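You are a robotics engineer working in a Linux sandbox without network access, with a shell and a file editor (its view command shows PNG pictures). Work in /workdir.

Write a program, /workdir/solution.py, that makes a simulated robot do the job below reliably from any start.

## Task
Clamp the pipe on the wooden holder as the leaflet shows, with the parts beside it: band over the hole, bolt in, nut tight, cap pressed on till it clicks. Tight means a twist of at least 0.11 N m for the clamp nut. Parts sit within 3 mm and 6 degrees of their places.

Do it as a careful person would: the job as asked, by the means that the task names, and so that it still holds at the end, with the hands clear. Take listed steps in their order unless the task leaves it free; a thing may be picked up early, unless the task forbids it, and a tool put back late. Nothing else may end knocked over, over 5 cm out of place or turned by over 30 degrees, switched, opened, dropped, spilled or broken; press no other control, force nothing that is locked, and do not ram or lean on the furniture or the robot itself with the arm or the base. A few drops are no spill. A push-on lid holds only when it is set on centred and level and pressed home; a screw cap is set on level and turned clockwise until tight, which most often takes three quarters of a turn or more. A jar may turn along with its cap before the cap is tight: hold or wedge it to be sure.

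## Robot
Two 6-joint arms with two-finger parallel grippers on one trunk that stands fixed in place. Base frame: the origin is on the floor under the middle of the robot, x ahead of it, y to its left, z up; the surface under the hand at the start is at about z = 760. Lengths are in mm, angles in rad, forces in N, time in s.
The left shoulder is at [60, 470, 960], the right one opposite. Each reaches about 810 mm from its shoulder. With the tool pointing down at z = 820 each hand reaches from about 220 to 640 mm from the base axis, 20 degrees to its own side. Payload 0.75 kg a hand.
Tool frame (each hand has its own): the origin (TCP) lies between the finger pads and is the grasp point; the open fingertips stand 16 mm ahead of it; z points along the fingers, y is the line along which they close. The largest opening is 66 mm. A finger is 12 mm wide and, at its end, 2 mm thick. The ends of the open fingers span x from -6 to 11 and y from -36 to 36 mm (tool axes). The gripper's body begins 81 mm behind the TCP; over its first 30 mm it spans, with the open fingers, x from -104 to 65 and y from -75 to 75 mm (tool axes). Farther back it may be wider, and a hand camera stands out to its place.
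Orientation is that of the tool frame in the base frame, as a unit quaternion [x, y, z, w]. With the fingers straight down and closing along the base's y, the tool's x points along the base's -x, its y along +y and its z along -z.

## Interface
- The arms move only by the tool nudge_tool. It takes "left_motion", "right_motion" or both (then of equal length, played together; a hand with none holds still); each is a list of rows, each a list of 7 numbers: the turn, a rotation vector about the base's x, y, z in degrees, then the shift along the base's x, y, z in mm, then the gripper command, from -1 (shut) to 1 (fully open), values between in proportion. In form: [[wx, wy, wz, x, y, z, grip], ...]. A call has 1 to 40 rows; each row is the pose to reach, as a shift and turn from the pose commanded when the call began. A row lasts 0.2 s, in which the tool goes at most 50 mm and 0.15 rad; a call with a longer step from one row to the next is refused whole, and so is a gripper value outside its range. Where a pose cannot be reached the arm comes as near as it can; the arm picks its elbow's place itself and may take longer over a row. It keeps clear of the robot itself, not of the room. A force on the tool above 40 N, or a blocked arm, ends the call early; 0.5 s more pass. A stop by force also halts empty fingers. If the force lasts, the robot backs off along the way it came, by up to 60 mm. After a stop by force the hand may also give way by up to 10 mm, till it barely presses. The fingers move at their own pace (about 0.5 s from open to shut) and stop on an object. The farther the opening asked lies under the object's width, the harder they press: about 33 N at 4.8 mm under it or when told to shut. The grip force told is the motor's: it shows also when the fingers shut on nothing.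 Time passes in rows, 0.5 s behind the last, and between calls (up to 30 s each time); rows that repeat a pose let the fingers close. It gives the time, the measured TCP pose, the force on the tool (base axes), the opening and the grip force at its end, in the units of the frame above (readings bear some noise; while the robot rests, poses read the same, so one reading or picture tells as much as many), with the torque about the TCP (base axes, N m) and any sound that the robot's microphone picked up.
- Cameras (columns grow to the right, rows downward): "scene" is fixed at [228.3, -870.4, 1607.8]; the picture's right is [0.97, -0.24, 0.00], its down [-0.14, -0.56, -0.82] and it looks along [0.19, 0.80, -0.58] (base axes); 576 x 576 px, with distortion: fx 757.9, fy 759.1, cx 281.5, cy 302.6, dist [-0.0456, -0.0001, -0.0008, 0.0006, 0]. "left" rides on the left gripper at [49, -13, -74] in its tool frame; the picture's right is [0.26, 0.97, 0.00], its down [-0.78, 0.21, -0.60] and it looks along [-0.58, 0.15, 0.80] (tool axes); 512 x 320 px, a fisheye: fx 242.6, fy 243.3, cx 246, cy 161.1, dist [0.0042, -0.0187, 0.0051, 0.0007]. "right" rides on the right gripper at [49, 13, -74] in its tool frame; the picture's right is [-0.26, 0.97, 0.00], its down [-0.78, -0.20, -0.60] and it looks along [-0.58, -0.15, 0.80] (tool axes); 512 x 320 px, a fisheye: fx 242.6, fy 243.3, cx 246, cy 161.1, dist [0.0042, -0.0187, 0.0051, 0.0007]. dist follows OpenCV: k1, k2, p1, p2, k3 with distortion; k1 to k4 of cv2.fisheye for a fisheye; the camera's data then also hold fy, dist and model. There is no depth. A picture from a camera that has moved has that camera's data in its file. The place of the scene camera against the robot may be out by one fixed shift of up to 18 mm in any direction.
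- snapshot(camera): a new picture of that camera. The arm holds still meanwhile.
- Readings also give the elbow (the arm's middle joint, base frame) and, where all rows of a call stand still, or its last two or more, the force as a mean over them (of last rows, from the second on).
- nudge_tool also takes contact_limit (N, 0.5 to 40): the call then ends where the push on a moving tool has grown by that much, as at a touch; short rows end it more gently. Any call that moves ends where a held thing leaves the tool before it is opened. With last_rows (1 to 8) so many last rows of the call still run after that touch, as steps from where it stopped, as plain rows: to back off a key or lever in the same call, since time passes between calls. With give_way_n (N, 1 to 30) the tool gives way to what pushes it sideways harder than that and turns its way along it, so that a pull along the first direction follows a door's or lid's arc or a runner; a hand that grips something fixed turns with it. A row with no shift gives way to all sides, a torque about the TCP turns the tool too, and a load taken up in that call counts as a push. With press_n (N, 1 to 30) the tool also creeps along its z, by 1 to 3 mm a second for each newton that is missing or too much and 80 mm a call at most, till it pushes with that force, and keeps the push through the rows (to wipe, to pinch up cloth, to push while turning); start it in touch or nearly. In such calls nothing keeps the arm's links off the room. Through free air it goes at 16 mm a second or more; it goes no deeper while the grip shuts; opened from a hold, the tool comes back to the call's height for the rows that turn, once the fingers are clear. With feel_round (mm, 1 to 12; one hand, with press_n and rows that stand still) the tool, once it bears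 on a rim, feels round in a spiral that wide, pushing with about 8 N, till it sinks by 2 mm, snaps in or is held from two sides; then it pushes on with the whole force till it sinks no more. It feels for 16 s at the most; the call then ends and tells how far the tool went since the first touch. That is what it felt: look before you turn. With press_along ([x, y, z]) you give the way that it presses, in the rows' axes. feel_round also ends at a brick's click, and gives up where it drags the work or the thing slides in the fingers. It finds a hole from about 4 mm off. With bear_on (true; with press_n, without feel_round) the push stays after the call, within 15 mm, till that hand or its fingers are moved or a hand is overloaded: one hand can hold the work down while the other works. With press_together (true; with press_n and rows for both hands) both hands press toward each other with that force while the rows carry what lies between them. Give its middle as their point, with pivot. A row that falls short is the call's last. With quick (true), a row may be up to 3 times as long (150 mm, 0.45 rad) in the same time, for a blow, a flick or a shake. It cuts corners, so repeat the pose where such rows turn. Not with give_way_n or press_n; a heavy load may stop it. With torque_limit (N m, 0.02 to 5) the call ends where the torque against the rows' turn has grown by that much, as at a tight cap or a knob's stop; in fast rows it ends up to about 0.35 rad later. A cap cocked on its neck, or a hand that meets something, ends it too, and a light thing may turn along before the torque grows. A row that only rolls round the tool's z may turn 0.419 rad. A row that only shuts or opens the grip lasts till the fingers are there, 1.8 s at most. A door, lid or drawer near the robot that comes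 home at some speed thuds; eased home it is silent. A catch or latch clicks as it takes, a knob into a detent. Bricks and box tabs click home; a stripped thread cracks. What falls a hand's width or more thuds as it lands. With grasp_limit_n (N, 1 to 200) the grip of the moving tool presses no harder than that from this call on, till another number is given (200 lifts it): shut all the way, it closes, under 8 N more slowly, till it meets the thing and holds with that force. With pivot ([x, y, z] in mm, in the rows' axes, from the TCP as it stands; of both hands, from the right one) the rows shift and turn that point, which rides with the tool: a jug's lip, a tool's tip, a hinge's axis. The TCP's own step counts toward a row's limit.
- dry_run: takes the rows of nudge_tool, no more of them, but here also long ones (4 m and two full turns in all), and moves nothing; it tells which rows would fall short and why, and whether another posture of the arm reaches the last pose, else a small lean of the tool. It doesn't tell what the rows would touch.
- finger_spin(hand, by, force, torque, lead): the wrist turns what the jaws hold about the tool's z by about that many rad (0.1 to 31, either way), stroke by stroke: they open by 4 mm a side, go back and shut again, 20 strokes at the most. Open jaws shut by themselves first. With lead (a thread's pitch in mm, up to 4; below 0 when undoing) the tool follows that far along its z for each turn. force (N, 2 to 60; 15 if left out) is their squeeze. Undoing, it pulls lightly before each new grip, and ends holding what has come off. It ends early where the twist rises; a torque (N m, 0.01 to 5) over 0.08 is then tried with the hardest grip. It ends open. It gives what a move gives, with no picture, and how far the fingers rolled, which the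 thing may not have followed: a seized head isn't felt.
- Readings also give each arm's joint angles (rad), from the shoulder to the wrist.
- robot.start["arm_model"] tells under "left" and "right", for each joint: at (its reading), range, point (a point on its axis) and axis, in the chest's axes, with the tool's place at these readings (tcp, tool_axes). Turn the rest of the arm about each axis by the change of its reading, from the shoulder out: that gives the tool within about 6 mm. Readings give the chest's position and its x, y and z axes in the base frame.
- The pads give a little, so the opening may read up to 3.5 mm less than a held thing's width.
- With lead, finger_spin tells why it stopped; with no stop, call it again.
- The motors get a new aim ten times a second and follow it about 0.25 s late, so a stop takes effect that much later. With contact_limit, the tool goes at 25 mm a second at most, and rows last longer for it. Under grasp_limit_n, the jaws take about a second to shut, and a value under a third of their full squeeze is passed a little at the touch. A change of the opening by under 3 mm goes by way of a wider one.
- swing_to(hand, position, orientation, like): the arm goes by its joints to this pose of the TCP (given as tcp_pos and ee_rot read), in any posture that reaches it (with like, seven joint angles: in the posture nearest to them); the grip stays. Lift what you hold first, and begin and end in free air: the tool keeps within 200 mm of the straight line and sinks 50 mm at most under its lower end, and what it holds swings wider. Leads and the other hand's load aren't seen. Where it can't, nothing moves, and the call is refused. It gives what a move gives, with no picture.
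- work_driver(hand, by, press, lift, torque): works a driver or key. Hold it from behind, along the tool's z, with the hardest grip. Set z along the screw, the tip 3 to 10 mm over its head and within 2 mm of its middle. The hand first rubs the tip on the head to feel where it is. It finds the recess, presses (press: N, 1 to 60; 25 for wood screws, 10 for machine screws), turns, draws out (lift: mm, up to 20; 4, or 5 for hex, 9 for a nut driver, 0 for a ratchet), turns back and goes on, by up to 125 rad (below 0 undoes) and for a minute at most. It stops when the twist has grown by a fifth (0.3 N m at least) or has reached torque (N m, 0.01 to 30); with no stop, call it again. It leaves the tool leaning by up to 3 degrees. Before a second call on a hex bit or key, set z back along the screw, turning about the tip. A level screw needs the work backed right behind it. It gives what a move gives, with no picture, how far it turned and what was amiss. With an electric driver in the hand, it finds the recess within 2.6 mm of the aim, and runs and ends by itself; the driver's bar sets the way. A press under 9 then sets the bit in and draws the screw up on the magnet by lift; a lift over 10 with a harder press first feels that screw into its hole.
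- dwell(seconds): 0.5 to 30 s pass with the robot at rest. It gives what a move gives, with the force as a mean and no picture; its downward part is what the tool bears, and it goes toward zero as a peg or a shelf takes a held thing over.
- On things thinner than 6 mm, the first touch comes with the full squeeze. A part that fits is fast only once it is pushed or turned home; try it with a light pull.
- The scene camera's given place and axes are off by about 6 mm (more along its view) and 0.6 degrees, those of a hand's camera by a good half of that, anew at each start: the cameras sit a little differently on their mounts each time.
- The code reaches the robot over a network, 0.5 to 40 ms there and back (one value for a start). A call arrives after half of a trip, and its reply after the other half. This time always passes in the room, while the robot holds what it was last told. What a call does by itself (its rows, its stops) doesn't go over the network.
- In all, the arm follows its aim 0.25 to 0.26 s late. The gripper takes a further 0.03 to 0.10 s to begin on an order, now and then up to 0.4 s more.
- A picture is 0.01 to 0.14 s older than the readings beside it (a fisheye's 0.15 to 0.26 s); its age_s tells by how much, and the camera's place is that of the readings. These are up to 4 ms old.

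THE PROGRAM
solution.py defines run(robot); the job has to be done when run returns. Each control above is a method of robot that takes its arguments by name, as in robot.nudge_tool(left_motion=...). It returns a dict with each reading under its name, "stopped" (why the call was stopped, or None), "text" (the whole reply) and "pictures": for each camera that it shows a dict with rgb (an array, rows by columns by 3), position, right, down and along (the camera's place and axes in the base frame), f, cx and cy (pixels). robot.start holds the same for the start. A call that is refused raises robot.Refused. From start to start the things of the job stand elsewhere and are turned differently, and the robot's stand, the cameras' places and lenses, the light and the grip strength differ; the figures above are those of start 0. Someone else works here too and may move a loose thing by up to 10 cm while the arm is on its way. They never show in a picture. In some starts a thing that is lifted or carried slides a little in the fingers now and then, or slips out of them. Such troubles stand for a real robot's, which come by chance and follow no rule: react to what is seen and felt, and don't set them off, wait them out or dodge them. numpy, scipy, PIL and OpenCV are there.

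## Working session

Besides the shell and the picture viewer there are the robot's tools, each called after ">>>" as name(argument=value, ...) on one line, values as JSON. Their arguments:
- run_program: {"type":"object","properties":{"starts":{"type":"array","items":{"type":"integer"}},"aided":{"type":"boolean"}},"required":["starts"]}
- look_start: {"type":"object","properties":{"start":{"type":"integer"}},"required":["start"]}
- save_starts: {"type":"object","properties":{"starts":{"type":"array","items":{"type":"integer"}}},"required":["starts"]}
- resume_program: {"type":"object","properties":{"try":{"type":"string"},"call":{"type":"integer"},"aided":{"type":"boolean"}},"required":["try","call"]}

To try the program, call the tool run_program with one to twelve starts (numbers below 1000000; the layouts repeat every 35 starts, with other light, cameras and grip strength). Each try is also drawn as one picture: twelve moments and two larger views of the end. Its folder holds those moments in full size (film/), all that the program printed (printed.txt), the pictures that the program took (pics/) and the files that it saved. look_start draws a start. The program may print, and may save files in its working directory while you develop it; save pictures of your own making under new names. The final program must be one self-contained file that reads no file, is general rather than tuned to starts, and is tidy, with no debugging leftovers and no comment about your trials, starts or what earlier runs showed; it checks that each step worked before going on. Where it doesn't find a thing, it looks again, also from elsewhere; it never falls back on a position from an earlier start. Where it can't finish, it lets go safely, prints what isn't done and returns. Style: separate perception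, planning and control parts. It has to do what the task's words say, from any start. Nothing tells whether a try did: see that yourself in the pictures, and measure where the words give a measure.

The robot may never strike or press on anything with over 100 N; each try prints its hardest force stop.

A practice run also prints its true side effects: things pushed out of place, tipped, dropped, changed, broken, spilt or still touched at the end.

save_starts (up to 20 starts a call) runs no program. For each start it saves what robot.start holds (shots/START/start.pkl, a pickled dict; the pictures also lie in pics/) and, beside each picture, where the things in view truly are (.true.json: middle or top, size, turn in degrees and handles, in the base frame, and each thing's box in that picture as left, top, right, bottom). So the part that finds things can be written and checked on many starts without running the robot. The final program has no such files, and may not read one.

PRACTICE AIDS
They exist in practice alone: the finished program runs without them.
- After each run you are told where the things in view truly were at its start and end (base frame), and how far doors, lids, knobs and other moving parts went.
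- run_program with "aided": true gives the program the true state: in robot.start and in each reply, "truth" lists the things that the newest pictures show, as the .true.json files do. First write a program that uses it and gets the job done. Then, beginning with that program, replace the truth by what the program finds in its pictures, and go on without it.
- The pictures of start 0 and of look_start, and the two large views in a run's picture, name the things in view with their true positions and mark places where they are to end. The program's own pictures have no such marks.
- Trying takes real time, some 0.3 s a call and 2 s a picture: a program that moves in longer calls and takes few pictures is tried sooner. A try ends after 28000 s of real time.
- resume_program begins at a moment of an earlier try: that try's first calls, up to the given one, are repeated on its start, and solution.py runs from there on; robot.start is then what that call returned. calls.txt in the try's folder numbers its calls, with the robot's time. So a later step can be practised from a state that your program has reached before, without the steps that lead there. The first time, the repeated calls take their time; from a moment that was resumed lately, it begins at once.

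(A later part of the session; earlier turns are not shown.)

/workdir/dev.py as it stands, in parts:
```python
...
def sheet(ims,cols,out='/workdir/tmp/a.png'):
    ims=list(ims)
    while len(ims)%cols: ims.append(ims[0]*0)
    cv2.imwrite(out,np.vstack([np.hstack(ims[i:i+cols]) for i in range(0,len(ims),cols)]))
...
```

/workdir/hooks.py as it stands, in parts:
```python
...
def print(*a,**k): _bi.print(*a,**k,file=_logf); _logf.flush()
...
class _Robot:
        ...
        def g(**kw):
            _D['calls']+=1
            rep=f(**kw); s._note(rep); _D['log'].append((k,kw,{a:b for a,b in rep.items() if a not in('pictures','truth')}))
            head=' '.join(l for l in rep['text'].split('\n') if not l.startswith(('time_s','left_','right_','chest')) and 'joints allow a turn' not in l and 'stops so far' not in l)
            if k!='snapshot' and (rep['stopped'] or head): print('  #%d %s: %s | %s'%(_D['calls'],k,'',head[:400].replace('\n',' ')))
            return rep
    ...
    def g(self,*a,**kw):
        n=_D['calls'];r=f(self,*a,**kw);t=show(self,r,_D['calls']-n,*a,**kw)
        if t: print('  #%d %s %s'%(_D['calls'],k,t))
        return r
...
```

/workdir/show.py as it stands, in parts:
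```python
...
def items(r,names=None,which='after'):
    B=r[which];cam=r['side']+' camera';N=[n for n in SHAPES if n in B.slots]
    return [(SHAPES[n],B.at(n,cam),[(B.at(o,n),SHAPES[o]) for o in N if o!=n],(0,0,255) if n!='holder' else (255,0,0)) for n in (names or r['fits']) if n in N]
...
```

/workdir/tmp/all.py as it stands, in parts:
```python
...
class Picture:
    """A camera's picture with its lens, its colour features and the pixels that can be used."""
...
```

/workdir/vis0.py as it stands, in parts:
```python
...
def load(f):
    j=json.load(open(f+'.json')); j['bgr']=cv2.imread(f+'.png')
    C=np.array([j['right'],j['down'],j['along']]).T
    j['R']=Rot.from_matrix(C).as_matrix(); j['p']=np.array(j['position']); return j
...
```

```bash
cd /workdir; cat dev.py; cat runs/017_start33/log.txt | cut -c1-260 | head -230
```

```text
import glob,json,pickle,os,time
_src=''.join(open(f).read() for f in sorted(glob.glob('/workdir/src/[a-z]_*.py')))
exec(compile(_src,'/workdir/tmp/all.py','exec'))
open('/workdir/tmp/all.py','w').write(_src)
np.set_printoptions(precision=2,suppress=True,linewidth=200)
def loadpic(f):
    j=json.load(open(f+'.json')); j['rgb']=cv2.imread(f+'.png')[...,::-1].copy(); return j
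def draw(pic,items,sc=3,crop=None,size=None,label='',rot=True):
    """items: (solids, at, others[, colour])"""
    im=cv2.resize(pic.rgb[...,::-1].copy(),None,fx=sc,fy=sc,interpolation=cv2.INTER_CUBIC);allp=[]
    for it in items:
        e=Edges(it[0],inverse(it[1])[:3,3],it[2]);px=pic.project(apply(it[1],e.points));ok=pic.shows(px);allp.append(px)
        for p,o in zip(px,ok):
            cv2.circle(im,tuple(int(v) for v in ((p+.5)*sc-.5)*16),int(16*1.0),(it[3] if len(it)>3 else (0,0,255)) if o else (120,120,0),-1,cv2.LINE_AA,4)
    if crop is not None:
        c=np.vstack(allp[:1]).mean(0) if crop is True else crop
        im=cv2.getRectSubPix(im,(int(size[0]),int(size[1])),tuple(float(v) for v in np.round((np.array(c)+.5)*sc)+.5))
    if rot: im=im[::-1,::-1].copy()
    cv2.putText(im,label,(3,14),0,0.5,(0,0,0),3);cv2.putText(im,label,(3,14),0,0.5,(0,255,255),1)
    return im
def sheet(ims,cols,out='/workdir/tmp/a.png'):
    ims=list(ims)
    while len(ims)%cols: ims.append(ims[0]*0)
    cv2.imwrite(out,np.vstack([np.hstack(ims[i:i+cols]) for i in range(0,len(ims),cols)]))
def calibrate_geometry(make,g,free,data,iters=4,verbose=True):
    """data: list of dict(pic,at,prior,cov,others,args); make(g,*args)->solids"""
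    for it in range(iters):
        H=np.eye(len(free))*0.3;b=np.zeros(len(free));sup=[]
        for d in data:
            args=d.get('args',());S=make(g,*args);oth=d.get('others',())
            f=refine(d['pic'],S,d['at'],d['prior'],d['cov'],oth);d['at']=f.at;d['fit']=f;sup.append(f.support)
            eye=inverse(f.at)[:3,3];e=Edges(S,eye,oth);e.keep(d['pic'].shows(d['pic'].project(apply(f.at,e.points))))
            px,n,mo=linearise(d['pic'],e,f.at);rate=np.einsum('ni,nij->nj',n,mo)
            off,st=edge_candidates(d['pic'],e,px,n,5);bel=st/(1+(off/(2.5 if it<iters-2 else 1.3))**2)**2;k=bel.argmax(1);i=np.arange(len(k));w=bel[i,k]*e.weights;r=off[i,k]
            J=[]
            for name in free:
                g2=dict(g);g2[name]+=0.002;S2=make(g2,*args)
                P=np.vstack([x[0] for s in S2 if s.weight for x in s.edges(eye)]);P0=np.vstack([x[0] for s in S if s.weight for x in s.edges(eye)])
                if len(P)!=len(P0): J.append(np.zeros(len(px)));continue
                idx=np.abs(e.points[:,None]-P0[None]).sum(2).argmin(1) if name==free[0] or 'idx' not in d else d['idx'];d['idx']=idx
                J.append(np.einsum('ni,ni->n',d['pic'].project(apply(f.at,P[idx]))-px,n)/0.002)
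            d.pop('idx',None)
            J=np.array(J).T;Wp=np.linalg.inv(d['cov']);away=twist_of(inverse(d['prior'])@f.at)
            A=rate.T@(rate*w[:,None])+Wp;B=rate.T@(J*w[:,None]);a=rate.T@(w*r)-Wp@away
            H+=J.T@(J*w[:,None])-B.T@np.linalg.solve(A,B);b+=J.T@(w*r)-B.T@np.linalg.solve(A,a)
        s=np.linalg.solve(H,b)
        for n_,v in zip(free,s): g[n_]+=float(v)
        if verbose: print(it,'sup %.3f'%np.mean(sup),'step %.2f'%np.abs(s).max())
    print(' '.join('%s=%.2f(%.2f)'%(n_,g[n_],v) for n_,v in zip(free,np.sqrt(np.diag(np.linalg.inv(H))))))
    return g
def nominal_mount(side):
    sg=1 if side=='left' else -1
    al=np.array([-0.577,0.153*sg,0.8023]);rt=np.array([0.256*sg,0.9667,0])
    return pose([48.4,-13*sg,-73.6],Rotation.from_matrix(np.array([rt,np.cross(al,rt),al]).T).as_matrix())
def handpic(f,gap=66.1,mount=None):
    side='left' if 'left' in os.path.basename(f) else 'right'
    pic=Picture(loadpic(f))
    if mount is None:
        M=nominal_mount(side);mount=inverse(locate(pic,finger_edges(gap),inverse(M),carried(M,spread(2.8,0.3))).at);pic._maps={}
    mask_fingers(pic,mount,gap);pic.mount=mount;pic.side=side
    return pic
layout 33
True [462.28 -36.85 760.  ]
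  #3 r holder ok 0.56 n318 d 11.5 2.2
  #5 r holder ok 0.52 n452 d 3.8 0.4
  #8 l holder ok 0.54 n369 d 4.4 0.2
  #10 l holder ok 0.51 n371 d 1.5 1.0
  #12 set_gap r 55.9 f 0.1 F(2.0 2.5 0.2)
  #14 r band ok 0.45 n148 d 1.1 0.5
  #16 r band ok 0.39 n146 d 2.8 0.2
  #21 settle r True n4 q2 0.63 (0.6 0.0 0.7)(0.1 0.9 0.3) F(-12.7 -6.1 -0.4)
  #22 set_gap r 44.0 f 0.0 F(-11.2 -4.7 0.5)
  #23 r band ok 0.30 n142 d 0.9 0.2
  #28 settle r True n4 q2 0.68 (-0.0 0.6 -0.3)(0.8 0.2 -0.1) F(1.4 0.8 -0.7)
  #29 line r (1.2 -1.0 1.7)(0.1 -0.2 -0.3) F(-13.4 -6.4 0.6)
  #30 set_gap r 31.4 f 32.8 F(-11.2 -5.7 0.6)
  #32 r band ok 0.35 n134 d 1.6 1.5 H (109.7 -97.4 46.1)(1.9 -10.3 30.5) sd(3.7 2.7 1.0 0.9 0.9 0.5) slip (-1.5 -0.5 0.1)(-1.4 0.1 -0.7)
BAND right 8
  #35 r holder ok 0.60 n26 d 2.2 0.1
  #35 r band ok 0.40 n135 d 0.5 0.7 H (2.5 -132.5 68.3)(-13.6 -1.3 0.8) sd(1.0 0.7 1.0 0.9 0.8 0.5) slip (-1.7 -1.0 -0.5)(-1.9 -0.3 -0.3)
  #37 l holder ok 0.43 n356 d 2.3 0.3
  #37 l band ok 0.32 n233 d 0.8 1.2 H (3.1 -132.9 68.1)(-13.4 -0.2 0.5) sd(0.5 0.5 0.5 0.4 0.5 0.4) slip (-1.3 -1.1 -0.6)(-1.8 0.5 -0.3)
  #41 settle r True n3 q2 1.35 (-0.2 -0.9 -1.4)(0.5 0.1 0.1) F(2.8 1.1 -5.6)
  #42 l holder ok 0.42 n355 d 0.3 0.1
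  #42 l band ok 0.36 n227 d 1.4 0.3 H (0.8 -123.7 59.6)(-12.2 0.3 0.1) sd(0.5 0.6 0.4 0.3 0.4 0.4) slip (-0.9 -0.7 -0.8)(-1.6 0.6 -0.3)
  #43 r holder ok 0.50 n26 d 0.4 0.1
  #43 r band ok 0.43 n135 d 0.2 0.2 H (0.7 -123.7 59.7)(-12.1 0.3 0.0) sd(0.4 0.4 0.4 0.3 0.3 0.3) slip (-1.0 -0.8 -0.8)(-1.5 0.5 -0.4)
  #46 settle r True n3 q2 1.35 (-0.9 0.1 0.1)(0.0 -0.2 -0.1) F(0.0 -0.2 -4.5)
  #47 line r (0.6 0.4 1.5)(-0.1 -0.5 -0.0) F(9.3 7.4 -5.4)
  #48 l holder ok 0.41 n341 d 0.3 0.1
  #48 l band ok 0.35 n230 d 1.8 2.7 H (0.4 -100.1 49.5)(-2.5 0.6 -0.3) sd(0.6 0.8 0.4 0.5 0.5 0.8) slip (-1.2 -0.6 -1.8)(-3.8 1.5 -0.7)
  #49 line r (0.2 -4.4 0.8)(-0.5 -0.1 -0.3) F(-11.3 -8.4 -1.5)
  #50 l holder ok 0.41 n309 d 0.2 0.0
  #50 l band ok 0.38 n230 d 1.4 1.5 H (0.0 -53.5 49.4)(-1.9 2.2 0.2) sd(0.6 0.7 0.4 0.4 0.4 0.6) slip (-1.4 -0.0 -2.5)(-5.1 1.9 -0.3)
  #51 line r (-0.1 -2.7 0.5)(-0.4 -0.2 -0.1) F(-10.7 -8.8 -0.6)
  #52 l holder ok 0.36 n283 d 0.2 0.0
  #52 l band ok 0.35 n220 d 1.1 0.8 H (-0.3 -1.8 49.6)(-0.1 -0.6 0.5) sd(0.6 0.5 0.4 0.4 0.4 0.5) slip (-1.5 0.5 -2.9)(-4.8 1.6 0.3)
  #53 r holder ok 0.53 n86 d 2.2 0.6
  #53 r band ok 0.36 n127 d 0.8 0.7 H (-0.7 -2.3 49.6)(-0.3 -0.9 0.5) sd(0.2 0.3 0.2 0.3 0.3 0.3) slip (-0.6 -0.6 -0.5)(-4.6 1.2 0.8)
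  #54 line r (-0.6 -2.0 0.5)(-0.4 -0.2 -0.1) F(-11.7 -9.6 -1.7)
  #55 l holder ok 0.37 n282 d 0.1 0.0
  #55 l band ok 0.32 n216 d 0.3 0.3 H (-0.5 0.0 49.8)(-0.6 -0.3 -0.2) sd(0.4 0.3 0.3 0.4 0.4 0.4) slip (-0.6 -0.5 -0.6)(-4.8 1.1 0.7)
  #57 set_gap r 44.4 f 0.0 F(4.5 4.0 -1.2)
  #59 r holder ok 0.60 n141 d 0.4 0.2
  #59 r band ok 0.40 n136 d 0.9 0.2 H (-0.1 -1.0 49.3)(-0.0 -5.4 -0.1) sd(0.1 0.3 0.1 0.2 0.4 0.2)
  #60 l holder ok 0.37 n287 d 0.1 0.0
  #60 l band ok 0.37 n219 d 0.6 0.2 H (-0.1 -0.6 49.2)(-0.2 -5.6 -0.1) sd(0.1 0.2 0.1 0.2 0.3 0.2)
TRUTH band [450.0, -41.0, 808.0] yaw -90.0 tilt 5;
  #63 set_gap r 38.3 f 0.1 F(3.5 4.1 -1.8)
  #65 r bolt ok 0.46 n96 d 2.3 0.3
  #67 r bolt ok 0.42 n96 d 1.4 0.2
  #70 settle r True n2 q2 1.87 (-0.3 0.0 -0.0)(0.6 0.2 0.2) F(3.9 3.8 -3.8)
  #71 set_gap r 26.3 f 0.0 F(4.9 3.7 -3.1)
  #72 r bolt ok 0.42 n95 d 1.4 0.1
  #77 settle r True n4 q2 1.86 (0.2 -0.4 0.9)(-0.3 -0.3 0.1) F(1.4 1.6 -1.9)
  #78 line r (-0.6 0.9 1.1)(0.1 -0.0 -0.2) F(-1.7 -0.8 1.9)
  #79 set_gap r 7.6 f 33.6 F(-3.2 -2.3 3.2)
  #81 r bolt ok 0.45 n54 d 0.7 1.8 H (-129.5 -104.7 32.8)(2.1 -0.5 -116.9) sd(1.3 1.3 1.0 1.4 1.2 2.0) slip (-0.6 -0.4 0.1)(1.2 1.4 -0.0)
BOLT right 1
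TRUTH bolt [335.0, -144.0, 808.0] yaw -117.0 tilt 3;
  #83 r holder ok 0.51 n306 d 1.7 0.2
  #83 r band ok 0.43 n158 d 0.5 0.2 H (-0.0 -0.8 49.3)(-0.2 -5.6 -0.0) sd(0.1 0.2 0.1 0.2 0.3 0.2)
  #83 r bolt ok 0.37 n54 d 0.3 0.1 H (-40.8 31.6 71.4)(0.6 0.5 -179.7) sd(0.4 0.3 0.9 1.2 1.0 1.9) slip (-0.7 -0.6 0.6)(1.2 1.4 -0.1)
  #86 r holder ok 0.38 n306 d 0.9 0.2
  #86 r bolt ok 0.35 n52 d 0.2 0.3 H (-41.2 31.5 71.0)(0.3 0.4 -179.9) sd(0.4 0.3 0.8 1.3 1.1 2.0) slip (-0.5 -0.8 0.6)(1.1 1.4 -0.4)
  #86 r band ok 0.33 n155 d 0.2 0.1 H (-0.1 -0.8 49.2)(-0.2 -5.7 0.0) sd(0.1 0.2 0.1 0.2 0.3 0.2)
  #87 l holder ok 0.40 n289 d 1.9 0.5
  #87 l band ok 0.35 n259 d 0.7 0.1 H (-0.1 -0.9 49.3)(-0.2 -5.6 0.0) sd(0.1 0.2 0.1 0.2 0.2 0.2)
  #87 l bolt ok 0.28 n86 d 1.1 1.2 H (-41.1 31.3 70.0)(0.4 -2.1 179.7) sd(0.3 0.3 0.4 0.9 1.0 1.9) slip (-0.6 -0.6 -0.0)(0.1 0.9 -0.8)
  #91 settle r True n3 q2 0.82 (0.0 -0.5 1.1)(0.2 0.1 0.0) F(-3.2 -2.6 -4.0)
  #93 r holder ok 0.55 n276 d 0.6 0.1
  #93 r bolt ok 0.30 n51 d 0.1 0.5 H (-40.7 -13.1 42.7)(-0.8 0.5 -179.8) sd(0.3 0.3 0.5 1.2 0.9 2.0) slip (-0.7 -0.6 -0.0)(0.2 0.4 -0.8)
  #93 r band ok 0.42 n92 d 0.2 0.6 H (0.0 -32.2 49.3)(0.0 -6.0 0.1) sd(0.1 0.3 0.1 0.2 0.6 0.3)
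  #94 l holder ok 0.40 n288 d 0.6 0.1
  #94 l band ok 0.29 n221 d 0.9 0.8 H (-0.0 -32.7 49.5)(0.1 -5.3 -0.1) sd(0.1 0.3 0.1 0.2 0.4 0.2)
  #94 l bolt NO 0.25 n87 d 0.0 0.0 H (-40.5 -13.3 42.5)(-1.4 0.4 -179.7) sd(0.3 0.3 0.5 1.2 0.9 2.0) slip (-0.9 -0.5 -0.3)(0.3 0.1 -0.7)
  #96 r holder ok 0.56 n271 d 0.1 0.1
  #96 r bolt ok 0.32 n50 d 0.1 0.6 H (-39.3 -19.1 42.6)(-0.1 1.3 179.7) sd(0.3 0.3 0.5 1.3 0.9 2.1) slip (-0.9 -0.6 -0.2)(0.9 0.2 -0.7)
  #96 r band ok 0.42 n95 d 0.4 0.6 H (-0.0 -38.2 49.3)(0.0 -6.0 0.1) sd(0.1 0.3 0.1 0.2 0.6 0.3)
  #97 l holder ok 0.37 n302 d 0.3 0.0
  #97 l band ok 0.28 n220 d 0.7 0.8 H (-0.1 -38.5 49.6)(0.1 -5.2 -0.1) sd(0.1 0.3 0.1 0.2 0.4 0.3)
  #97 l bolt ok 0.28 n86 d 1.2 1.2 H (-39.4 -19.2 43.6)(-1.0 0.0 179.4) sd(0.3 0.3 0.3 1.0 0.8 2.1) slip (-0.8 -0.6 0.5)(0.0 0.8 -1.0)
  #99 r holder ok 0.54 n259 d 1.1 0.2
  #99 r bolt ok 0.37 n52 d 0.2 1.0 H (-64.5 -42.3 44.0)(1.8 -0.5 -179.7) sd(0.3 0.3 0.5 1.2 0.9 2.1) slip (-0.5 -0.9 0.5)(0.3 1.7 -0.8)
  #99 r band ok 0.46 n28 d 0.7 0.1 H (-0.1 -38.2 49.6)(0.1 -5.1 -0.0) sd(0.1 0.2 0.1 0.2 0.4 0.2)
  #100 l holder ok 0.33 n294 d 0.2 0.0
  #100 l band ok 0.29 n216 d 0.3 0.2 H (-0.1 -38.2 49.7)(0.1 -5.0 -0.1) sd(0.1 0.2 0.1 0.2 0.3 0.2)
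  #100 l bolt ok 0.27 n68 d 0.1 0.5 H (-64.5 -42.8 43.9)(1.9 0.1 -179.8) sd(0.3 0.3 0.3 1.0 0.8 2.1) slip (-0.6 -0.8 0.5)(0.0 1.8 -0.9)
  #102 settle r True n1 q2 1.31 (-0.2 -0.5 -0.6)(0.4 0.2 -0.1) F(-7.1 -8.5 1.5)
  #103 r holder ok 0.54 n238 d 1.1 0.1
  #103 r bolt ok 0.36 n53 d 0.1 0.9 H (-59.8 -41.1 30.9)(-0.8 0.2 179.6) sd(0.3 0.3 0.4 1.1 0.8 2.1) slip (-0.7 -0.6 0.7)(0.5 2.5 -1.2)
  #103 r band ok 0.38 n47 d 0.7 0.2 H (-0.1 -38.0 49.7)(0.1 -4.8 -0.1) sd(0.1 0.2 0.1 0.2 0.3 0.2)
  #104 l holder ok 0.30 n297 d 0.2 0.0
  #104 l band NO 0.24 n196 d 0.0 0.0 H (-0.1 -38.0 49.7)(0.1 -4.9 -0.1) sd(0.1 0.2 0.1 0.2 0.3 0.2)
  #104 l bolt ok 0.35 n74 d 0.6 0.5 H (-59.8 -41.3 31.5)(-0.8 1.0 179.8) sd(0.3 0.3 0.3 0.9 0.7 2.1) slip (-0.6 -0.6 1.2)(1.0 2.5 -1.0)
  #112 settle r True n8 q2 1.31 (0.7 -0.2 -0.0)(1.1 -0.2 0.0) F(-0.7 -0.5 -1.0)
  #113 r holder ok 0.53 n251 d 1.1 0.1
  #113 r bolt ok 0.39 n54 d 0.2 0.4 H (-55.4 -38.3 30.3)(-0.8 -1.7 179.7) sd(0.3 0.3 0.4 1.1 0.8 2.1) slip (-0.5 -0.6 1.1)(1.0 2.8 -1.3)
  #113 r band ok 0.42 n36 d 0.3 0.1 H (-0.1 -37.8 49.7)(0.1 -4.9 -0.0) sd(0.1 0.2 0.1 0.2 0.3 0.2)
  #114 l holder ok 0.25 n300 d 0.2 0.0
  #114 l band NO 0.18 n183 d 0.0 0.0 H (-0.1 -37.8 49.6)(0.1 -4.9 -0.0) sd(0.1 0.2 0.1 0.2 0.3 0.2)
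  #114 l bolt NO 0.25 n80 d 0.0 0.0 H (-55.5 -38.4 30.1)(-0.8 -1.8 179.7) sd(0.3 0.3 0.4 1.1 0.8 2.1) slip (-0.5 -0.6 1.1)(1.0 2.8 -1.3)
  #116 r holder ok 0.52 n256 d 0.8 0.1
  #116 r bolt ok 0.43 n53 d 0.1 0.6 H (-50.2 -38.3 32.0)(1.2 0.1 179.6) sd(0.3 0.3 0.5 1.2 0.9 2.1) slip (-0.3 -0.5 1.1)(1.2 2.3 -1.6)
  #116 r band ok 0.42 n32 d 0.4 0.0 H (-0.1 -37.4 49.6)(0.1 -4.9 -0.0) sd(0.1 0.3 0.1 0.2 0.3 0.2)
  #117 l holder NO 0.23 n297 d 0.0 0.0
  #117 l band NO 0.20 n189 d 0.0 0.0 H (-0.1 -37.4 49.6)(0.1 -4.9 -0.0) sd(0.1 0.3 0.1 0.2 0.3 0.2)
  #117 l bolt NO 0.20 n81 d 0.0 0.0 H (-50.3 -38.3 32.0)(1.1 0.1 179.6) sd(0.3 0.3 0.4 1.2 0.9 2.1) slip (-0.3 -0.5 1.1)(1.2 2.3 -1.6)
  #119 r holder ok 0.54 n270 d 0.7 0.1
  #119 r bolt ok 0.40 n51 d 0.2 1.2 H (-47.0 -38.6 36.7)(1.8 0.6 179.8) sd(0.3 0.3 0.5 1.3 1.0 2.1) slip (-0.2 -0.6 1.0)(1.4 1.1 -1.6)
  #119 r band ok 0.43 n34 d 0.8 1.4 H (0.0 -38.2 49.3)(-0.0 1.4 0.0) sd(0.1 0.4 0.1 0.2 0.9 0.3)
  #120 l holder NO 0.22 n302 d 0.0 0.0
  #120 l band NO 0.21 n203 d 0.0 0.0 H (0.0 -38.2 49.3)(-0.0 1.4 0.0) sd(0.1 0.4 0.1 0.2 0.9 0.3)
  #120 l bolt NO 0.19 n85 d 0.0 0.0 H (-47.0 -38.6 36.7)(1.7 0.6 179.8) sd(0.3 0.3 0.5 1.3 1.0 2.1) slip (-0.2 -0.6 1.0)(1.4 1.1 -1.6)
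TRUTH band [450.0, -79.0, 810.0] yaw -90.0 tilt 1; bolt [419.0, -78.0, 813.0] yaw -178.0 tilt 2;
  #122 r holder ok 0.55 n281 d 0.3 0.0
  #122 r bolt ok 0.36 n53 d 0.0 1.4 H (-42.2 -36.7 42.7)(-2.1 -0.3 179.8) sd(0.3 0.3 0.5 1.2 0.8 2.0) slip (-0.3 -0.6 0.9)(1.3 2.5 -2.0)
  #122 r band ok 0.34 n34 d 1.0 6.1 H (0.0 -37.2 49.3)(0.0 8.1 -0.1) sd(0.1 0.4 0.1 0.2 0.8 0.3)
  #123 l holder NO 0.21 n304 d 0.0 0.0
  #123 l band NO 0.17 n218 d 0.0 0.0 H (0.0 -37.2 49.3)(0.0 8.1 -0.1) sd(0.1 0.4 0.1 0.2 0.8 0.3)
  #123 l bolt NO 0.17 n81 d 0.0 0.0 H (-42.2 -36.7 42.7)(-2.2 -0.3 179.8) sd(0.3 0.3 0.5 1.2 0.8 2.0) slip (-0.3 -0.6 0.9)(1.3 2.5 -2.0)
TRUTH band [450.0, -77.0, 813.0] yaw -90.0 tilt 11; bolt [424.0, -77.0, 819.0] yaw -178.0 tilt 1;
  #125 r holder ok 0.56 n270 d 0.5 0.1
  #125 r bolt ok 0.29 n50 d 0.0 0.5 H (-42.9 -3.3 42.6)(-1.1 -0.7 179.3) sd(0.3 0.3 0.6 1.2 0.9 2.1) slip (-0.3 -0.6 0.9)(1.1 2.9 -2.2)
  #125 r band NO 0.22 n53 d 0.0 0.0 H (0.0 -3.0 49.3)(-0.0 2.0 -0.0) sd(0.1 2.0 0.1 0.2 3.0 0.3)
  #126 l holder NO 0.20 n294 d 0.0 0.0
  #126 l band ok 0.29 n201 d 3.3 7.0 H (-0.0 -6.3 49.3)(-0.0 9.0 0.1) sd(0.1 0.4 0.1 0.2 0.4 0.3)
  #126 l bolt NO 0.22 n86 d 0.0 0.0 H (-42.9 -3.3 42.6)(-1.1 -0.7 179.3) sd(0.3 0.3 0.6 1.2 0.9 2.1) slip (-0.3 -0.6 0.9)(1.1 2.9 -2.2)
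  #128 r holder ok 0.55 n266 d 0.5 0.1
  #128 r bolt NO 0.25 n54 d 0.0 0.0 H (-42.5 4.7 41.3)(-0.3 0.1 -179.6) sd(0.4 0.4 0.6 1.6 1.3 2.3) slip (-0.3 -0.5 0.9)(1.1 2.9 -2.2)
  #128 r band NO 0.15 n50 d 0.0 0.0 H (-0.0 0.0 49.3)(-0.0 2.0 -0.0) sd(0.1 1.0 0.1 0.2 2.0 0.3)
  #129 l holder NO 0.19 n293 d 0.0 0.0
  #129 l band NO 0.23 n211 d 0.0 0.0 H (-0.0 0.0 49.3)(-0.0 2.0 -0.0) sd(0.1 1.0 0.1 0.2 2.0 0.3)
  #129 l bolt NO 0.19 n87 d 0.0 0.0 H (-42.5 4.7 41.3)(-0.3 0.1 -179.6) sd(0.4 0.4 0.6 1.6 1.3 2.3) slip (-0.3 -0.5 0.9)(1.1 2.9 -2.2)
TRUTH band [450.0, -36.0, 812.0] yaw -90.0 tilt 8; bolt [423.0, -35.0, 818.0] yaw -177.0 tilt 3;
  #131 r holder ok 0.56 n285 d 0.1 0.0
  #131 r bolt NO 0.22 n38 d 0.0 0.0 H (-33.3 -0.0 38.1)(0.1 -0.1 -179.8) sd(0.4 0.4 0.6 1.8 1.7 2.5) slip (-0.2 -0.5 1.0)(1.1 2.9 -2.2)
  #131 r band ok 0.29 n88 d 0.3 0.8 H (0.1 0.2 49.3)(-0.0 2.8 0.0) sd(0.1 0.3 0.1 0.2 0.7 0.3)
  #132 l holder NO 0.18 n288 d 0.0 0.0
  #132 l band NO 0.22 n233 d 0.0 0.0 H (0.1 0.2 49.3)(-0.0 2.8 0.0) sd(0.1 0.3 0.1 0.2 0.7 0.3)
  #132 l bolt NO 0.20 n74 d 0.0 0.0 H (-33.4 -0.0 38.0)(0.1 -0.1 -179.8) sd(0.4 0.4 0.6 1.8 1.7 2.5) slip (-0.2 -0.5 1.0)(1.1 2.9 -2.2)
  #133 line r (-2.2 0.1 0.4)(-0.0 -0.1 0.2) F(-9.2 -8.1 1.0)
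  #134 r holder ok 0.54 n285 d 0.1 0.0
  #134 r bolt NO 0.21 n39 d 0.0 0.0 H (-33.2 0.3 37.5)(0.2 -0.0 -179.8) sd(0.5 0.4 0.6 2.1 1.9 2.7) slip (-0.2 -0.6 1.0)(1.1 2.9 -2.2)
  #134 r band ok 0.28 n87 d 0.2 0.2 H (0.1 0.4 49.3)(-0.0 2.5 0.1) sd(0.1 0.3 0.1 0.2 0.6 0.2)
  #135 l holder NO 0.17 n287 d 0.0 0.0
  #135 l band NO 0.20 n237 d 0.0 0.0 H (0.1 0.4 49.3)(-0.0 2.5 0.1) sd(0.1 0.3 0.1 0.2 0.6 0.2)
  #135 l bolt NO 0.17 n74 d 0.0 0.0 H (-33.2 0.3 37.5)(0.2 -0.0 -179.8) sd(0.4 0.4 0.6 2.1 1.9 2.7) slip (-0.2 -0.6 1.0)(1.1 2.9 -2.2)
TRUTH band [451.0, -40.0, 810.0] yaw -90.0 tilt 2; bolt [433.0, -40.0, 814.0] yaw -177.0 tilt 3;
  #137 set_gap r 26.4 f 0.1 F(2.5 2.0 -0.2)
  #139 r holder ok 0.53 n287 d 0.1 0.1
  #139 r bolt ok 0.33 n66 d 1.5 3.0 H (-34.1 -0.1 37.1)(-3.5 3.0 178.9) sd(0.5 0.4 1.0 0.9 1.2 2.9)
  #139 r band ok 0.40 n135 d 0.2 1.1 H (0.2 0.5 49.4)(-0.0 1.4 0.1) sd(0.1 0.2 0.1 0.2 0.5 0.2)
  #140 l holder NO 0.15 n285 d 0.0 0.0
  #140 l band NO 0.19 n234 d 0.0 0.0 H (0.2 0.5 49.4)(-0.0 1.4 0.1) sd(0.1 0.2 0.1 0.2 0.5 0.2)
  #140 l bolt NO 0.18 n82 d 0.0 0.0 H (-34.1 -0.2 37.1)(-3.5 3.0 178.9) sd(0.4 0.4 1.0 0.9 1.2 2.9)
TRUTH band [450.0, -40.0, 810.0] yaw -90.0 tilt 0; bolt [432.0, -40.0, 813.0] yaw -179.0 tilt 0;
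  #144 set_gap r 40.0 f 0.1 F(0.3 1.6 -1.9)
  #146 r nut ok 0.50 n68 d 2.1 0.4
  #148 r nut ok 0.47 n68 d 2.2 0.5
  #155 settle r True n6 q2 1.01 (-0.0 -0.5 1.5)(-0.3 -0.3 -0.1) F(-1.7 -3.6 -2.7)
  #156 set_gap r 28.5 f 0.0 F(-0.1 -1.7 -1.6)
  #157 r nut ok 0.52 n68 d 2.0 0.1
  #162 settle r False n4 q2 0.99 (0.5 1.0 -0.6)(-0.1 -0.1 -0.0) F(-1.7 -3.1 -3.0)
  #163 line r (-0.6 0.6 -1.7)(0.1 0.1 0.0) F(6.8 13.5 -2.6)
  #164 set_gap r 15.2 f 33.1 F(2.6 6.8 -0.6)
  #166 r nut ok 0.26 n48 d 0.4 0.4 slip (-0.3 -0.3 -0.2)(-0.3 0.2 -0.2)
NUT right 0 (-0.2 -0.2 16.5)(-90.3 155.7 -0.1)
TRUTH nut [309.0, 26.0, 798.0] yaw -8.0 tilt 1;
  #168 r holder ok 0.50 n307 d 0.8 0.2
  #168 r band ok 0.40 n137 d 0.2 0.5 H (0.2 0.6 49.4)(-0.0 1.1 0.2) sd(0.1 0.2 0.1 0.2 0.5 0.2)
  #168 r nut NO 0.15 n47 d 0.0 0.0 H (-32.7 0.1 95.9)(0.2 -0.4 -60.3) sd(0.5 0.5 0.9 1.6 1.7 1.7) slip (-0.2 -0.3 -0.1)(-0.4 0.2 -0.2)
  #168 r bolt ok 0.28 n66 d 0.2 0.9 H (-34.1 -0.2 36.9)(-3.0 3.3 178.1) sd(0.4 0.3 1.0 0.7 1.0 2.5)
  #170 r holder ok 0.46 n304 d 0.8 0.2
  #170 r band ok 0.36 n124 d 0.2 0.1 H (0.1 0.6 49.3)(-0.0 1.0 0.2) sd(0.1 0.2 0.1 0.2 0.4 0.2)
  #170 r nut NO 0.20 n45 d 0.0 0.0 H (-33.1 -0.1 95.4)(0.1 -0.4 -60.3) sd(0.5 0.5 0.9 1.6 1.7 1.7) slip (-0.3 -0.4 -0.1)(-0.4 0.3 -0.2)
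  #170 r bolt ok 0.25 n66 d 0.1 0.8 H (-34.2 -0.3 37.0)(-3.8 3.8 177.6) sd(0.3 0.3 0.9 0.6 0.9 2.4)
  #171 l holder ok 0.40 n396 d 0.4 0.2
  #171 l band ok 0.33 n215 d 0.3 0.4 H (0.2 0.6 49.4)(-0.2 0.7 0.2) sd(0.1 0.2 0.1 0.2 0.3 0.2)
  #171 l bolt ok 0.26 n74 d 0.2 0.0 H (-34.2 -0.3 37.2)(-3.9 3.8 177.5) sd(0.3 0.3 0.4 0.6 0.8 2.3)
  #171 l nut ok 0.32 n40 d 1.2 0.8 H (-33.7 0.1 96.4)(0.7 0.1 -60.4) sd(0.4 0.3 0.3 1.5 1.5 1.7) slip (-0.8 -0.7 0.8)(-0.1 1.0 -0.3)
  #176 settle r True n4 q2 0.80 (-0.8 -0.3 0.2)(-0.7 -0.3 -0.1) F(8.0 10.6 -1.6)
  #177 r holder ok 0.53 n269 d 0.7 0.2
  #177 r band ok 0.40 n97 d 0.4 0.1 H (0.2 0.7 49.4)(-0.2 0.6 0.1) sd(0.1 0.2 0.1 0.2 0.3 0.2)
  #177 r nut NO 0.21 n45 d 0.0 0.0 H (-36.0 0.5 75.3)(-0.3 -0.6 -60.0) sd(0.4 0.3 0.4 1.5 1.5 1.7) slip (-0.7 -0.7 0.7)(-0.1 1.0 -0.3)
  #177 r bolt NO 0.20 n52 d 0.0 0.0 H (-34.2 -0.3 37.2)(-3.9 3.7 177.6) sd(0.3 0.3 0.4 0.6 0.8 2.3)
  #178 l holder ok 0.38 n394 d 0.2 0.0
  #178 l band ok 0.30 n209 d 0.1 0.2 H (0.2 0.7 49.4)(-0.2 0.5 0.2) sd(0.1 0.2 0.1 0.2 0.2 0.2)
  #178 l bolt NO 0.23 n74 d 0.0 0.0 H (-34.3 -0.3 37.2)(-4.0 3.8 177.5) sd(0.3 0.3 0.4 0.6 0.8 2.3)
  #178 l nut ok 0.29 n33 d 0.5 0.4 H (-36.3 0.3 75.7)(-0.4 -1.0 -59.8) sd(0.4 0.3 0.3 1.5 1.4 1.6) slip (-0.8 -1.0 1.0)(-0.1 0.6 -0.1)
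  #186 settle r False n8 q2 0.79 (-0.2 -0.5 -1.8)(-1.1 -0.5 -0.1) F(0.5 1.6 -3.6)
  #187 r holder ok 0.54 n264 d 1.5 0.1
  #187 r band ok 0.36 n90 d 0.3 0.1 H (0.2 0.7 49.4)(-0.2 0.4 0.1) sd(0.1 0.2 0.1 0.2 0.2 0.2)
  #187 r nut NO 0.19 n46 d 0.0 0.0 H (-36.4 -0.3 68.1)(-0.8 -0.9 -60.1) sd(0.4 0.3 0.4 1.5 1.4 1.6) slip (-0.8 -1.0 1.1)(-0.1 0.6 -0.1)
  #187 r bolt NO 0.19 n34 d 0.0 0.0 H (-34.3 -0.2 37.2)(-4.0 3.8 177.5) sd(0.3 0.3 0.4 0.6 0.8 2.3)
  #188 l holder ok 0.36 n395 d 0.2 0.0
  #188 l band ok 0.29 n204 d 0.1 0.1 H (0.2 0.7 49.4)(-0.2 0.3 0.1) sd(0.1 0.2 0.1 0.2 0.2 0.2)
  #188 l bolt NO 0.21 n64 d 0.0 0.0 H (-34.3 -0.3 37.1)(-4.0 3.8 177.5) sd(0.3 0.3 0.4 0.6 0.8 2.3)
  #188 l nut NO 0.13 n35 d 0.0 0.0 H (-36.4 -0.3 68.0)(-0.7 -1.0 -60.0) sd(0.4 0.3 0.4 1.5 1.4 1.6) slip (-0.8 -1.0 1.0)(-0.0 0.6 0.0)
  #189 line r (-0.1 -0.5 0.8)(0.1 -0.1 0.1) F(7.7 8.3 5.4)
  #190 r holder ok 0.54 n264 d 0.6 0.1
  #190 r band ok 0.36 n92 d 0.1 0.0 H (0.2 0.7 49.4)(-0.2 0.3 0.2) sd(0.1 0.1 0.1 0.1 0.2 0.2)
  #190 r nut ok 0.26 n45 d 0.2 0.4 H (-35.6 1.0 65.3)(0.2 -0.4 -60.2) sd(0.3 0.3 0.4 1.3 1.3 1.3) slip (-1.0 -0.9 0.9)(0.2 0.3 -0.2)
  #190 r bolt ok 0.29 n45 d 0.1 0.3 H (-34.2 -0.3 37.1)(-4.2 3.7 177.8) sd(0.3 0.2 0.4 0.6 0.8 2.0)
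  #191 l holder ok 0.35 n397 d 0.2 0.0
  #191 l band ok 0.30 n204 d 0.1 0.0 H (0.2 0.7 49.4)(-0.3 0.3 0.2) sd(0.1 0.1 0.1 0.1 0.2 0.2)
  #191 l bolt ok 0.28 n59 d 0.1 0.1 H (-34.2 -0.3 37.1)(-4.3 3.7 177.8) sd(0.2 0.2 0.3 0.6 0.8 2.0)
  #191 l nut NO 0.23 n35 d 0.0 0.0 H (-35.6 1.0 65.2)(0.3 -0.4 -60.1) sd(0.3 0.3 0.3 1.3 1.3 1.3) slip (-1.0 -0.9 0.8)(0.2 0.3 -0.1)
TRUTH nut [430.0, -39.0, 831.0] yaw -61.0 tilt 1; bolt [430.0, -39.0, 813.0] yaw 177.0 tilt 1;
  #192 finger_spin:  | fingers rolled: 1.798 strokes: 5 stopped: the arm has no room for the strokes
  tool (-36.8 -1.2 79.2)(-161.1 -80.1 1.8) gap 14.1 q5 3.06
  #193 l holder ok 0.25 n399 d 0.2 0.1
  #193 l band NO 0.22 n205 d 0.0 0.0 H (0.2 0.6 49.3)(-0.3 0.2 0.2) sd(0.1 0.1 0.1 0.1 0.2 0.2)
TRUTH nut [431.0, -38.0, 830.0] yaw -157.0 tilt 0; bolt [431.0, -38.0, 813.0] yaw 177.0 tilt 0; band [450.0, -38.0, 810.0] yaw -90.0 tilt 0;
  #195 finger_spin:  | fingers rolled: 0.052 strokes: 3 stopped: the arm has no room for the strokes
  tool (-41.6 0.5 74.4)(-160.6 -80.1 2.3) gap 13.8 q5 3.06
  #196 l holder NO 0.22 n397 d 0.0 0.0
  #196 l band NO 0.17 n197 d 0.0 0.0 H (0.2 0.6 49.3)(-0.3 0.2 0.2) sd(0.1 0.1 0.1 0.1 0.2 0.2)
TRUTH nut [432.0, -29.0, 831.0] yaw -151.0 tilt 1; bolt [432.0, -29.0, 813.0] yaw -179.0 tilt 1; band [450.0, -30.0, 810.0] yaw -90.0 tilt 1;
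  #198 finger_spin:  | fingers rolled: 0.017 strokes: 1 stopped: the grip shut on nothing
  tool (-42.3 -0.0 72.2)(-160.5 -79.6 2.6) gap 0.0 q5 3.06
  #199 l holder NO 0.20 n397 d 0.0 0.0
  #199 l band NO 0.15 n197 d 0.0 0.0 H (0.2 0.6 49.3)(-0.3 0.2 0.2) sd(0.1 0.1 0.1 0.1 0.2 0.2)
TRUTH nut [434.0, -24.0, 831.0] yaw -153.0 tilt 7; bolt [432.0, -25.0, 813.0] yaw -180.0 tilt 7; band [450.0, -25.0, 810.0] yaw -90.0 tilt 3;
  #201 finger_spin:  | fingers rolled: 0.0 strokes: 0 stopped: the jaws are shut, and hold nothing
  tool (-42.4 -0.1 71.9)(-160.6 -79.6 2.6) gap 0.0 q5 3.06
  #202 l holder NO 0.20 n397 d 0.0 0.0
  #202 l band NO 0.15 n196 d 0.0 0.0 H (0.2 0.6 49.3)(-0.3 0.2 0.2) sd(0.1 0.1 0.1 0.1 0.2 0.2)
TRUTH nut [434.0, -24.0, 831.0] yaw -153.0 tilt 6; bolt [432.0, -25.0, 813.0] yaw -180.0 tilt 6; band [450.0, -25.0, 810.0] yaw -90.0 tilt 2;
  #204 finger_spin:  | fingers rolled: 0.0 strokes: 0 stopped: the jaws are shut, and hold nothing
  tool (-42.3 -0.2 71.8)(-160.6 -79.6 2.7) gap 0.0 q5 3.06
```

View /workdir/start0/pics/000_scene.png

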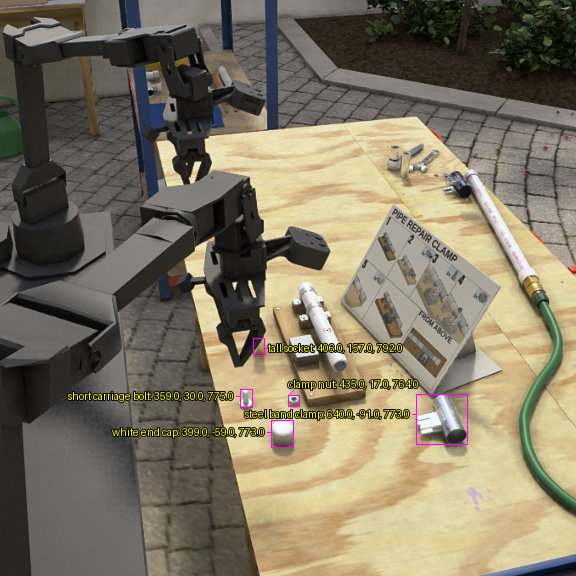

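```bash
cd /workdir; export OMP_NUM_THREADS=1; cat > tmp/p1.py <<'E'
from dev import *
HT=json.load(open('holder_true.json'))
import collections
P=collections.defaultdict(list)
for s in HT:
    T={}
    for c in('scene','left','right'):
        for t in json.load(open(f'shots/{s}/pics/000_{c}.true.json'))['things']: T[t['name']]=t
    for n,t in T.items(): P[n].append(np.r_[np.array(t['centre'][:2])-HT[s][:2],t['centre'][:2],t.get('yaw',0)])
for n,v in P.items():
    v=np.array(v);print('%-28s n%d rel'%(n,len(v)),v[:,:2].min(0),v[:,:2].max(0),'abs',v[:,2:4].min(0),v[:,2:4].max(0),'yaw',v[:,4].min(),v[:,4].max())
V=pickle.load(open('runs/006_start0/views.pkl','rb'));print(len(V),[v[0] for v in V],V[0][2].keys())
E
python3 tmp/p1.py 2>&1 || PYTHONPATH=. python3 tmp/p1.py; ls runs
```

```text
steel band clamp             n34 rel [ -64.3 -249.7] [ 122.7 -106.7] abs [ 426. -204.] [640.  59.] yaw -128.0 -58.0
short carriage bolt          n34 rel [-180.3 -256.7] [-16.3  42.3] abs [ 309. -247.] [451. 192.] yaw -171.0 172.0
clamp nut                    n34 rel [-172.3 -193.7] [-38.3  82.3] abs [ 299. -135.] [488. 263.] yaw -159.0 159.0
white end cap                n34 rel [-152.3 -341.7] [ 55.7 -79.7] abs [ 316. -321.] [573.  39.] yaw -179.0 170.0
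tall socket                  n34 rel [-168.3  -95.7] [-72.3 153.3] abs [299. -86.] [459. 363.] yaw -122.0 -56.0
clamp leaflet                n29 rel [116.7 -78.7] [189.7 141.3] abs [587. -19.] [707. 332.] yaw -113.0 -68.0
spare repair clamp sprung half n18 rel [ -91.3 -690.7] [ -91.3 -690.7] abs [ 376. -681.] [ 476. -481.] yaw 0.0 0.0
spare repair clamp           n16 rel [ -97.3 -691.7] [ -97.3 -691.7] abs [ 370. -682.] [ 420. -482.] yaw -80.0 -80.0
3/8 inch hex nut             n2 rel [-129.3 -803.7] [-129.3 -803.7] abs [ 338. -794.] [ 438. -594.] yaw 120.0 120.0
carriage bolt                n3 rel [-128.3 -806.7] [-127.3 -806.7] abs [ 339. -797.] [ 440. -597.] yaw 120.0 120.0
small 7/16 inch socket       n2 rel [ -17.3 -839.7] [ -17.3 -839.7] abs [ 450. -830.] [ 550. -630.] yaw -90.0 -90.0
sanding block                n1 rel [ -137.3 -1019.7] [ -137.3 -1019.7] abs [ 430. -810.] [ 430. -810.] yaw -82.0 -82.0
large 3/4 inch socket        n1 rel [ -17.3 -899.7] [ -17.3 -899.7] abs [ 550. -690.] [ 550. -690.] yaw -50.0 -50.0
top tool cabinet drawer      n1 rel [-111.3 -929.7] [-111.3 -929.7] abs [ 456. -720.] [ 456. -720.] yaw 0.0 0.0
marker pen                   n1 rel [ -147.3 -1159.7] [ -147.3 -1159.7] abs [ 420. -950.] [ 420. -950.] yaw -20.0 -20.0
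torch                        n1 rel [   12.7 -1089.7] [   12.7 -1089.7] abs [ 580. -880.] [ 580. -880.] yaw -105.0 -105.0
steel parts dish             n4 rel [ 102.7 -699.7] [ 102.7 -699.7] abs [ 570. -690.] [ 670. -490.] yaw -90.0 -90.0
wire brush                   n1 rel [ 142.7 -959.7] [ 142.7 -959.7] abs [ 710. -750.] [ 710. -750.] yaw -87.0 -87.0
4 ['right', 'right', 'left', 'left'] dict_keys(['stopped', 'text', 'taken', 'truth', 'pictures'])
003_start0
004_start0
005_start0
006_start0
006_start1
006_start10
006_start11
006_start2
006_start3
006_start4
006_start5
006_start6
006_start7
006_start8
006_start9
007_start18
007_start30
007_start4
007_start5
007_start8
008_start0
009_start15
010_start12
010_start15
010_start19
010_start31
010_start5
011_start31
012_start15
012_start19
012_start31
012_start5
012_start7
013_start33
013_start5
013_start6
014_start33
014_start5
014_start6
015_start15
015_start19
015_start31
015_start33
015_start5
015_start6
016_start32
016_start33
016_start34
016_start6
016_start9
017_start32
017_start33
017_start6
```

```bash
cd /workdir; export OMP_NUM_THREADS=1; cat mont.py; python3 - <<'E'
import cv2,numpy as np
ims=[cv2.resize(cv2.imread(f'shots/{s}/pics/000_scene.png'),(288,288),interpolation=cv2.INTER_AREA) for s in range(35) if s!=20]
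for i,s in enumerate([s for s in range(35) if s!=20]): cv2.putText(ims[i],str(s),(4,18),0,.6,(0,255,255),2)
ims+=[ims[0]*0]*2
cv2.imwrite('tmp/a.png',np.vstack([np.hstack(ims[i:i+6]) for i in range(0,24,6)]))
E
```

```text
import sys,cv2,numpy as np
# usage: mont.py out scale cols rot files...
out,sc,cols,rot=sys.argv[1],float(sys.argv[2]),int(sys.argv[3]),int(sys.argv[4])
ims=[]
for f in sys.argv[5:]:
    im=cv2.imread(f)
    if rot: im=im[::-1,::-1].copy()
    im=cv2.resize(im,None,fx=sc,fy=sc,interpolation=cv2.INTER_CUBIC if sc>=1 else cv2.INTER_AREA)
    cv2.putText(im,f.split('/')[-1][:-4],(4,16),0,0.5,(0,255,255),1)
    ims.append(im)
H=max(i.shape[0] for i in ims);W=max(i.shape[1] for i in ims)
ims=[np.pad(i,((0,H-i.shape[0]),(0,W-i.shape[1]),(0,0))) for i in ims]
while len(ims)%cols: ims.append(ims[0]*0)
cv2.imwrite(out,np.vstack([np.hstack(ims[i:i+cols]) for i in range(0,len(ims),cols)]))
```

View /workdir/tmp/a.png

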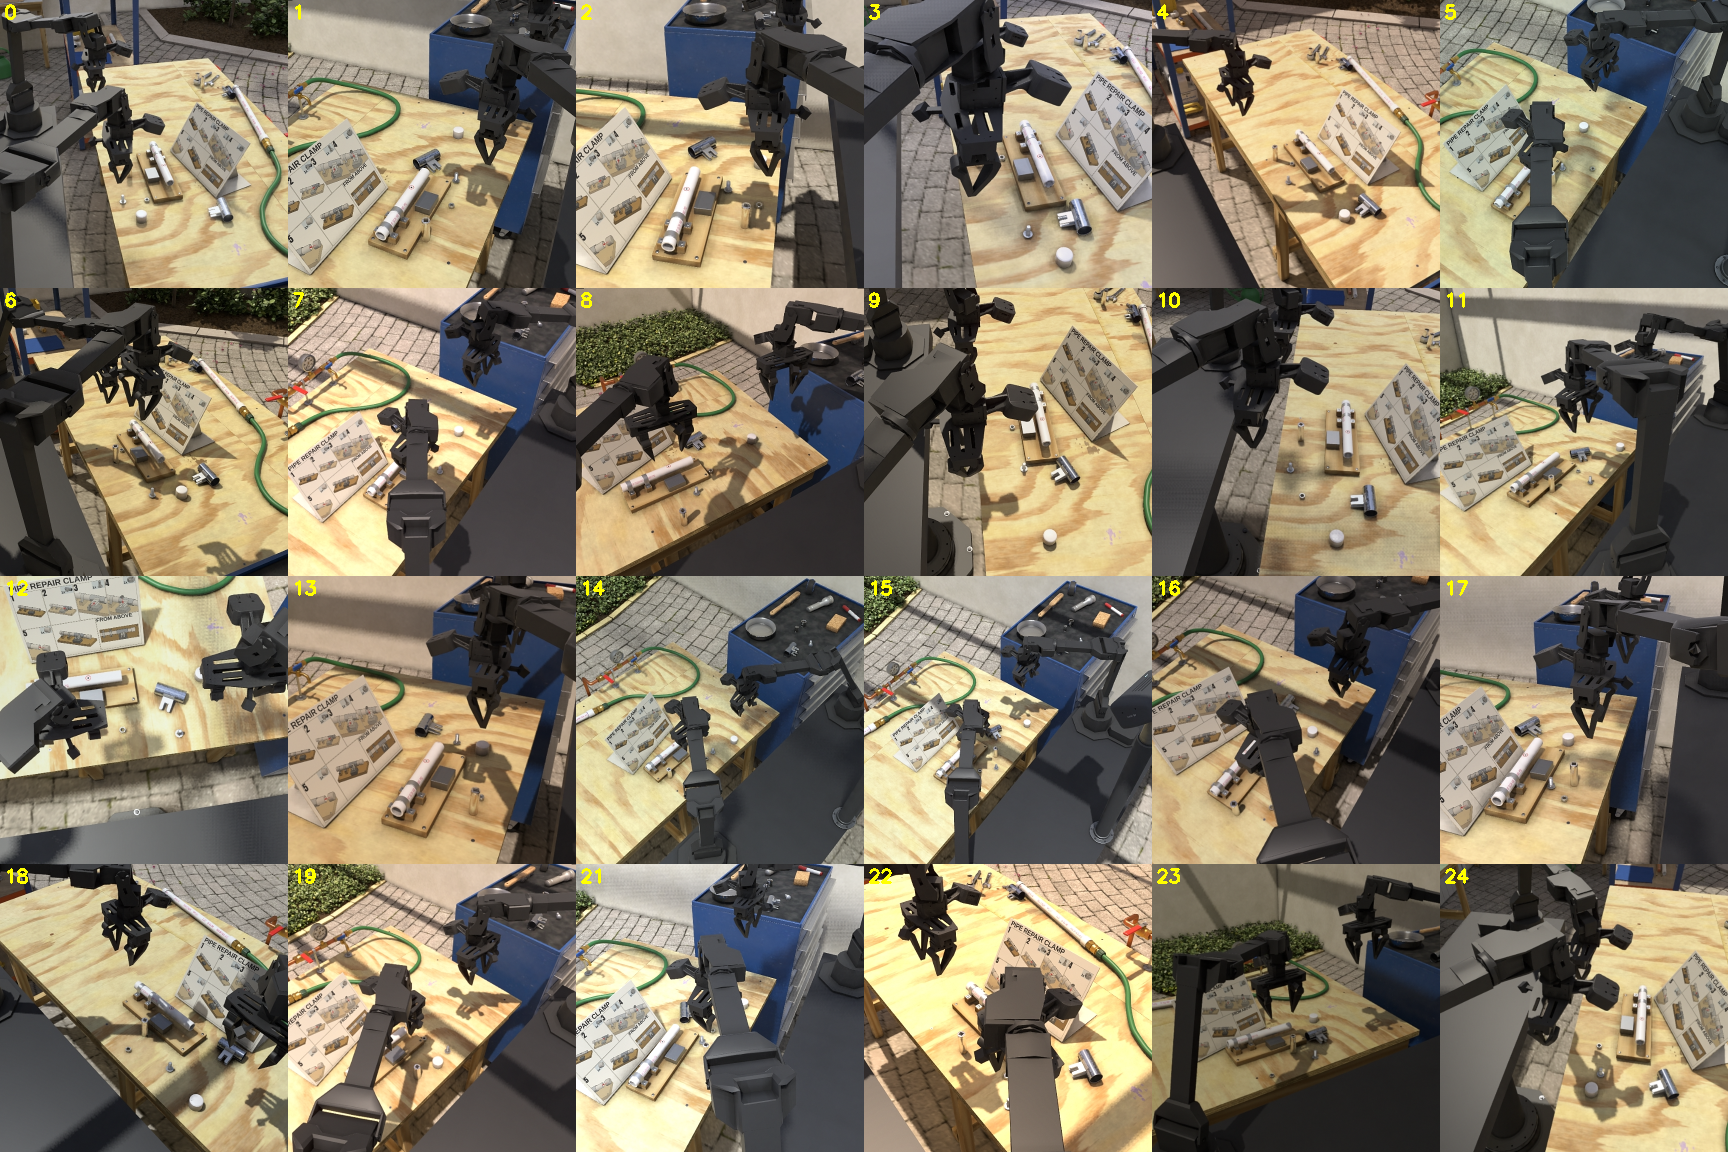

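```bash
cd /workdir; export OMP_NUM_THREADS=1 PYTHONPATH=/workdir; cat > tmp/p2.py <<'E'
from dev import *
ims=[]
for s in (4,6,8,9,2,10):
    V=pickle.load(open(f'runs/006_start{s}/views.pkl','rb'))
    for side,rd,snap in V[:4:3]:
        p=Picture(snap['pictures'][side]);g=p.grey
        med=np.median(g[60:260,100:400])
        ims+=[p.rgb[::-1,::-1,::-1].copy(),cv2.cvtColor(np.uint8(np.clip((g-med)*600+60,0,255))[::-1,::-1].copy(),cv2.COLOR_GRAY2BGR)]
        print(s,side,med,p.told[:3,3])
sheet(ims,4)
E
python3 tmp/p2.py
```

```text
Traceback (most recent call last):
  File "/workdir/tmp/p2.py", line 1, in <module>
    from dev import *
  File "/workdir/dev.py", line 3, in <module>
    exec(compile(_src,'/workdir/tmp/all.py','exec'))
    ~~~~^^^^^^^^^^^^^^^^^^^^^^^^^^^^^^^^^^^^^^^^^^^^
  File "/workdir/tmp/all.py", line 8, in <module>
    import cv2
ModuleNotFoundError: No module named 'cv2'
```

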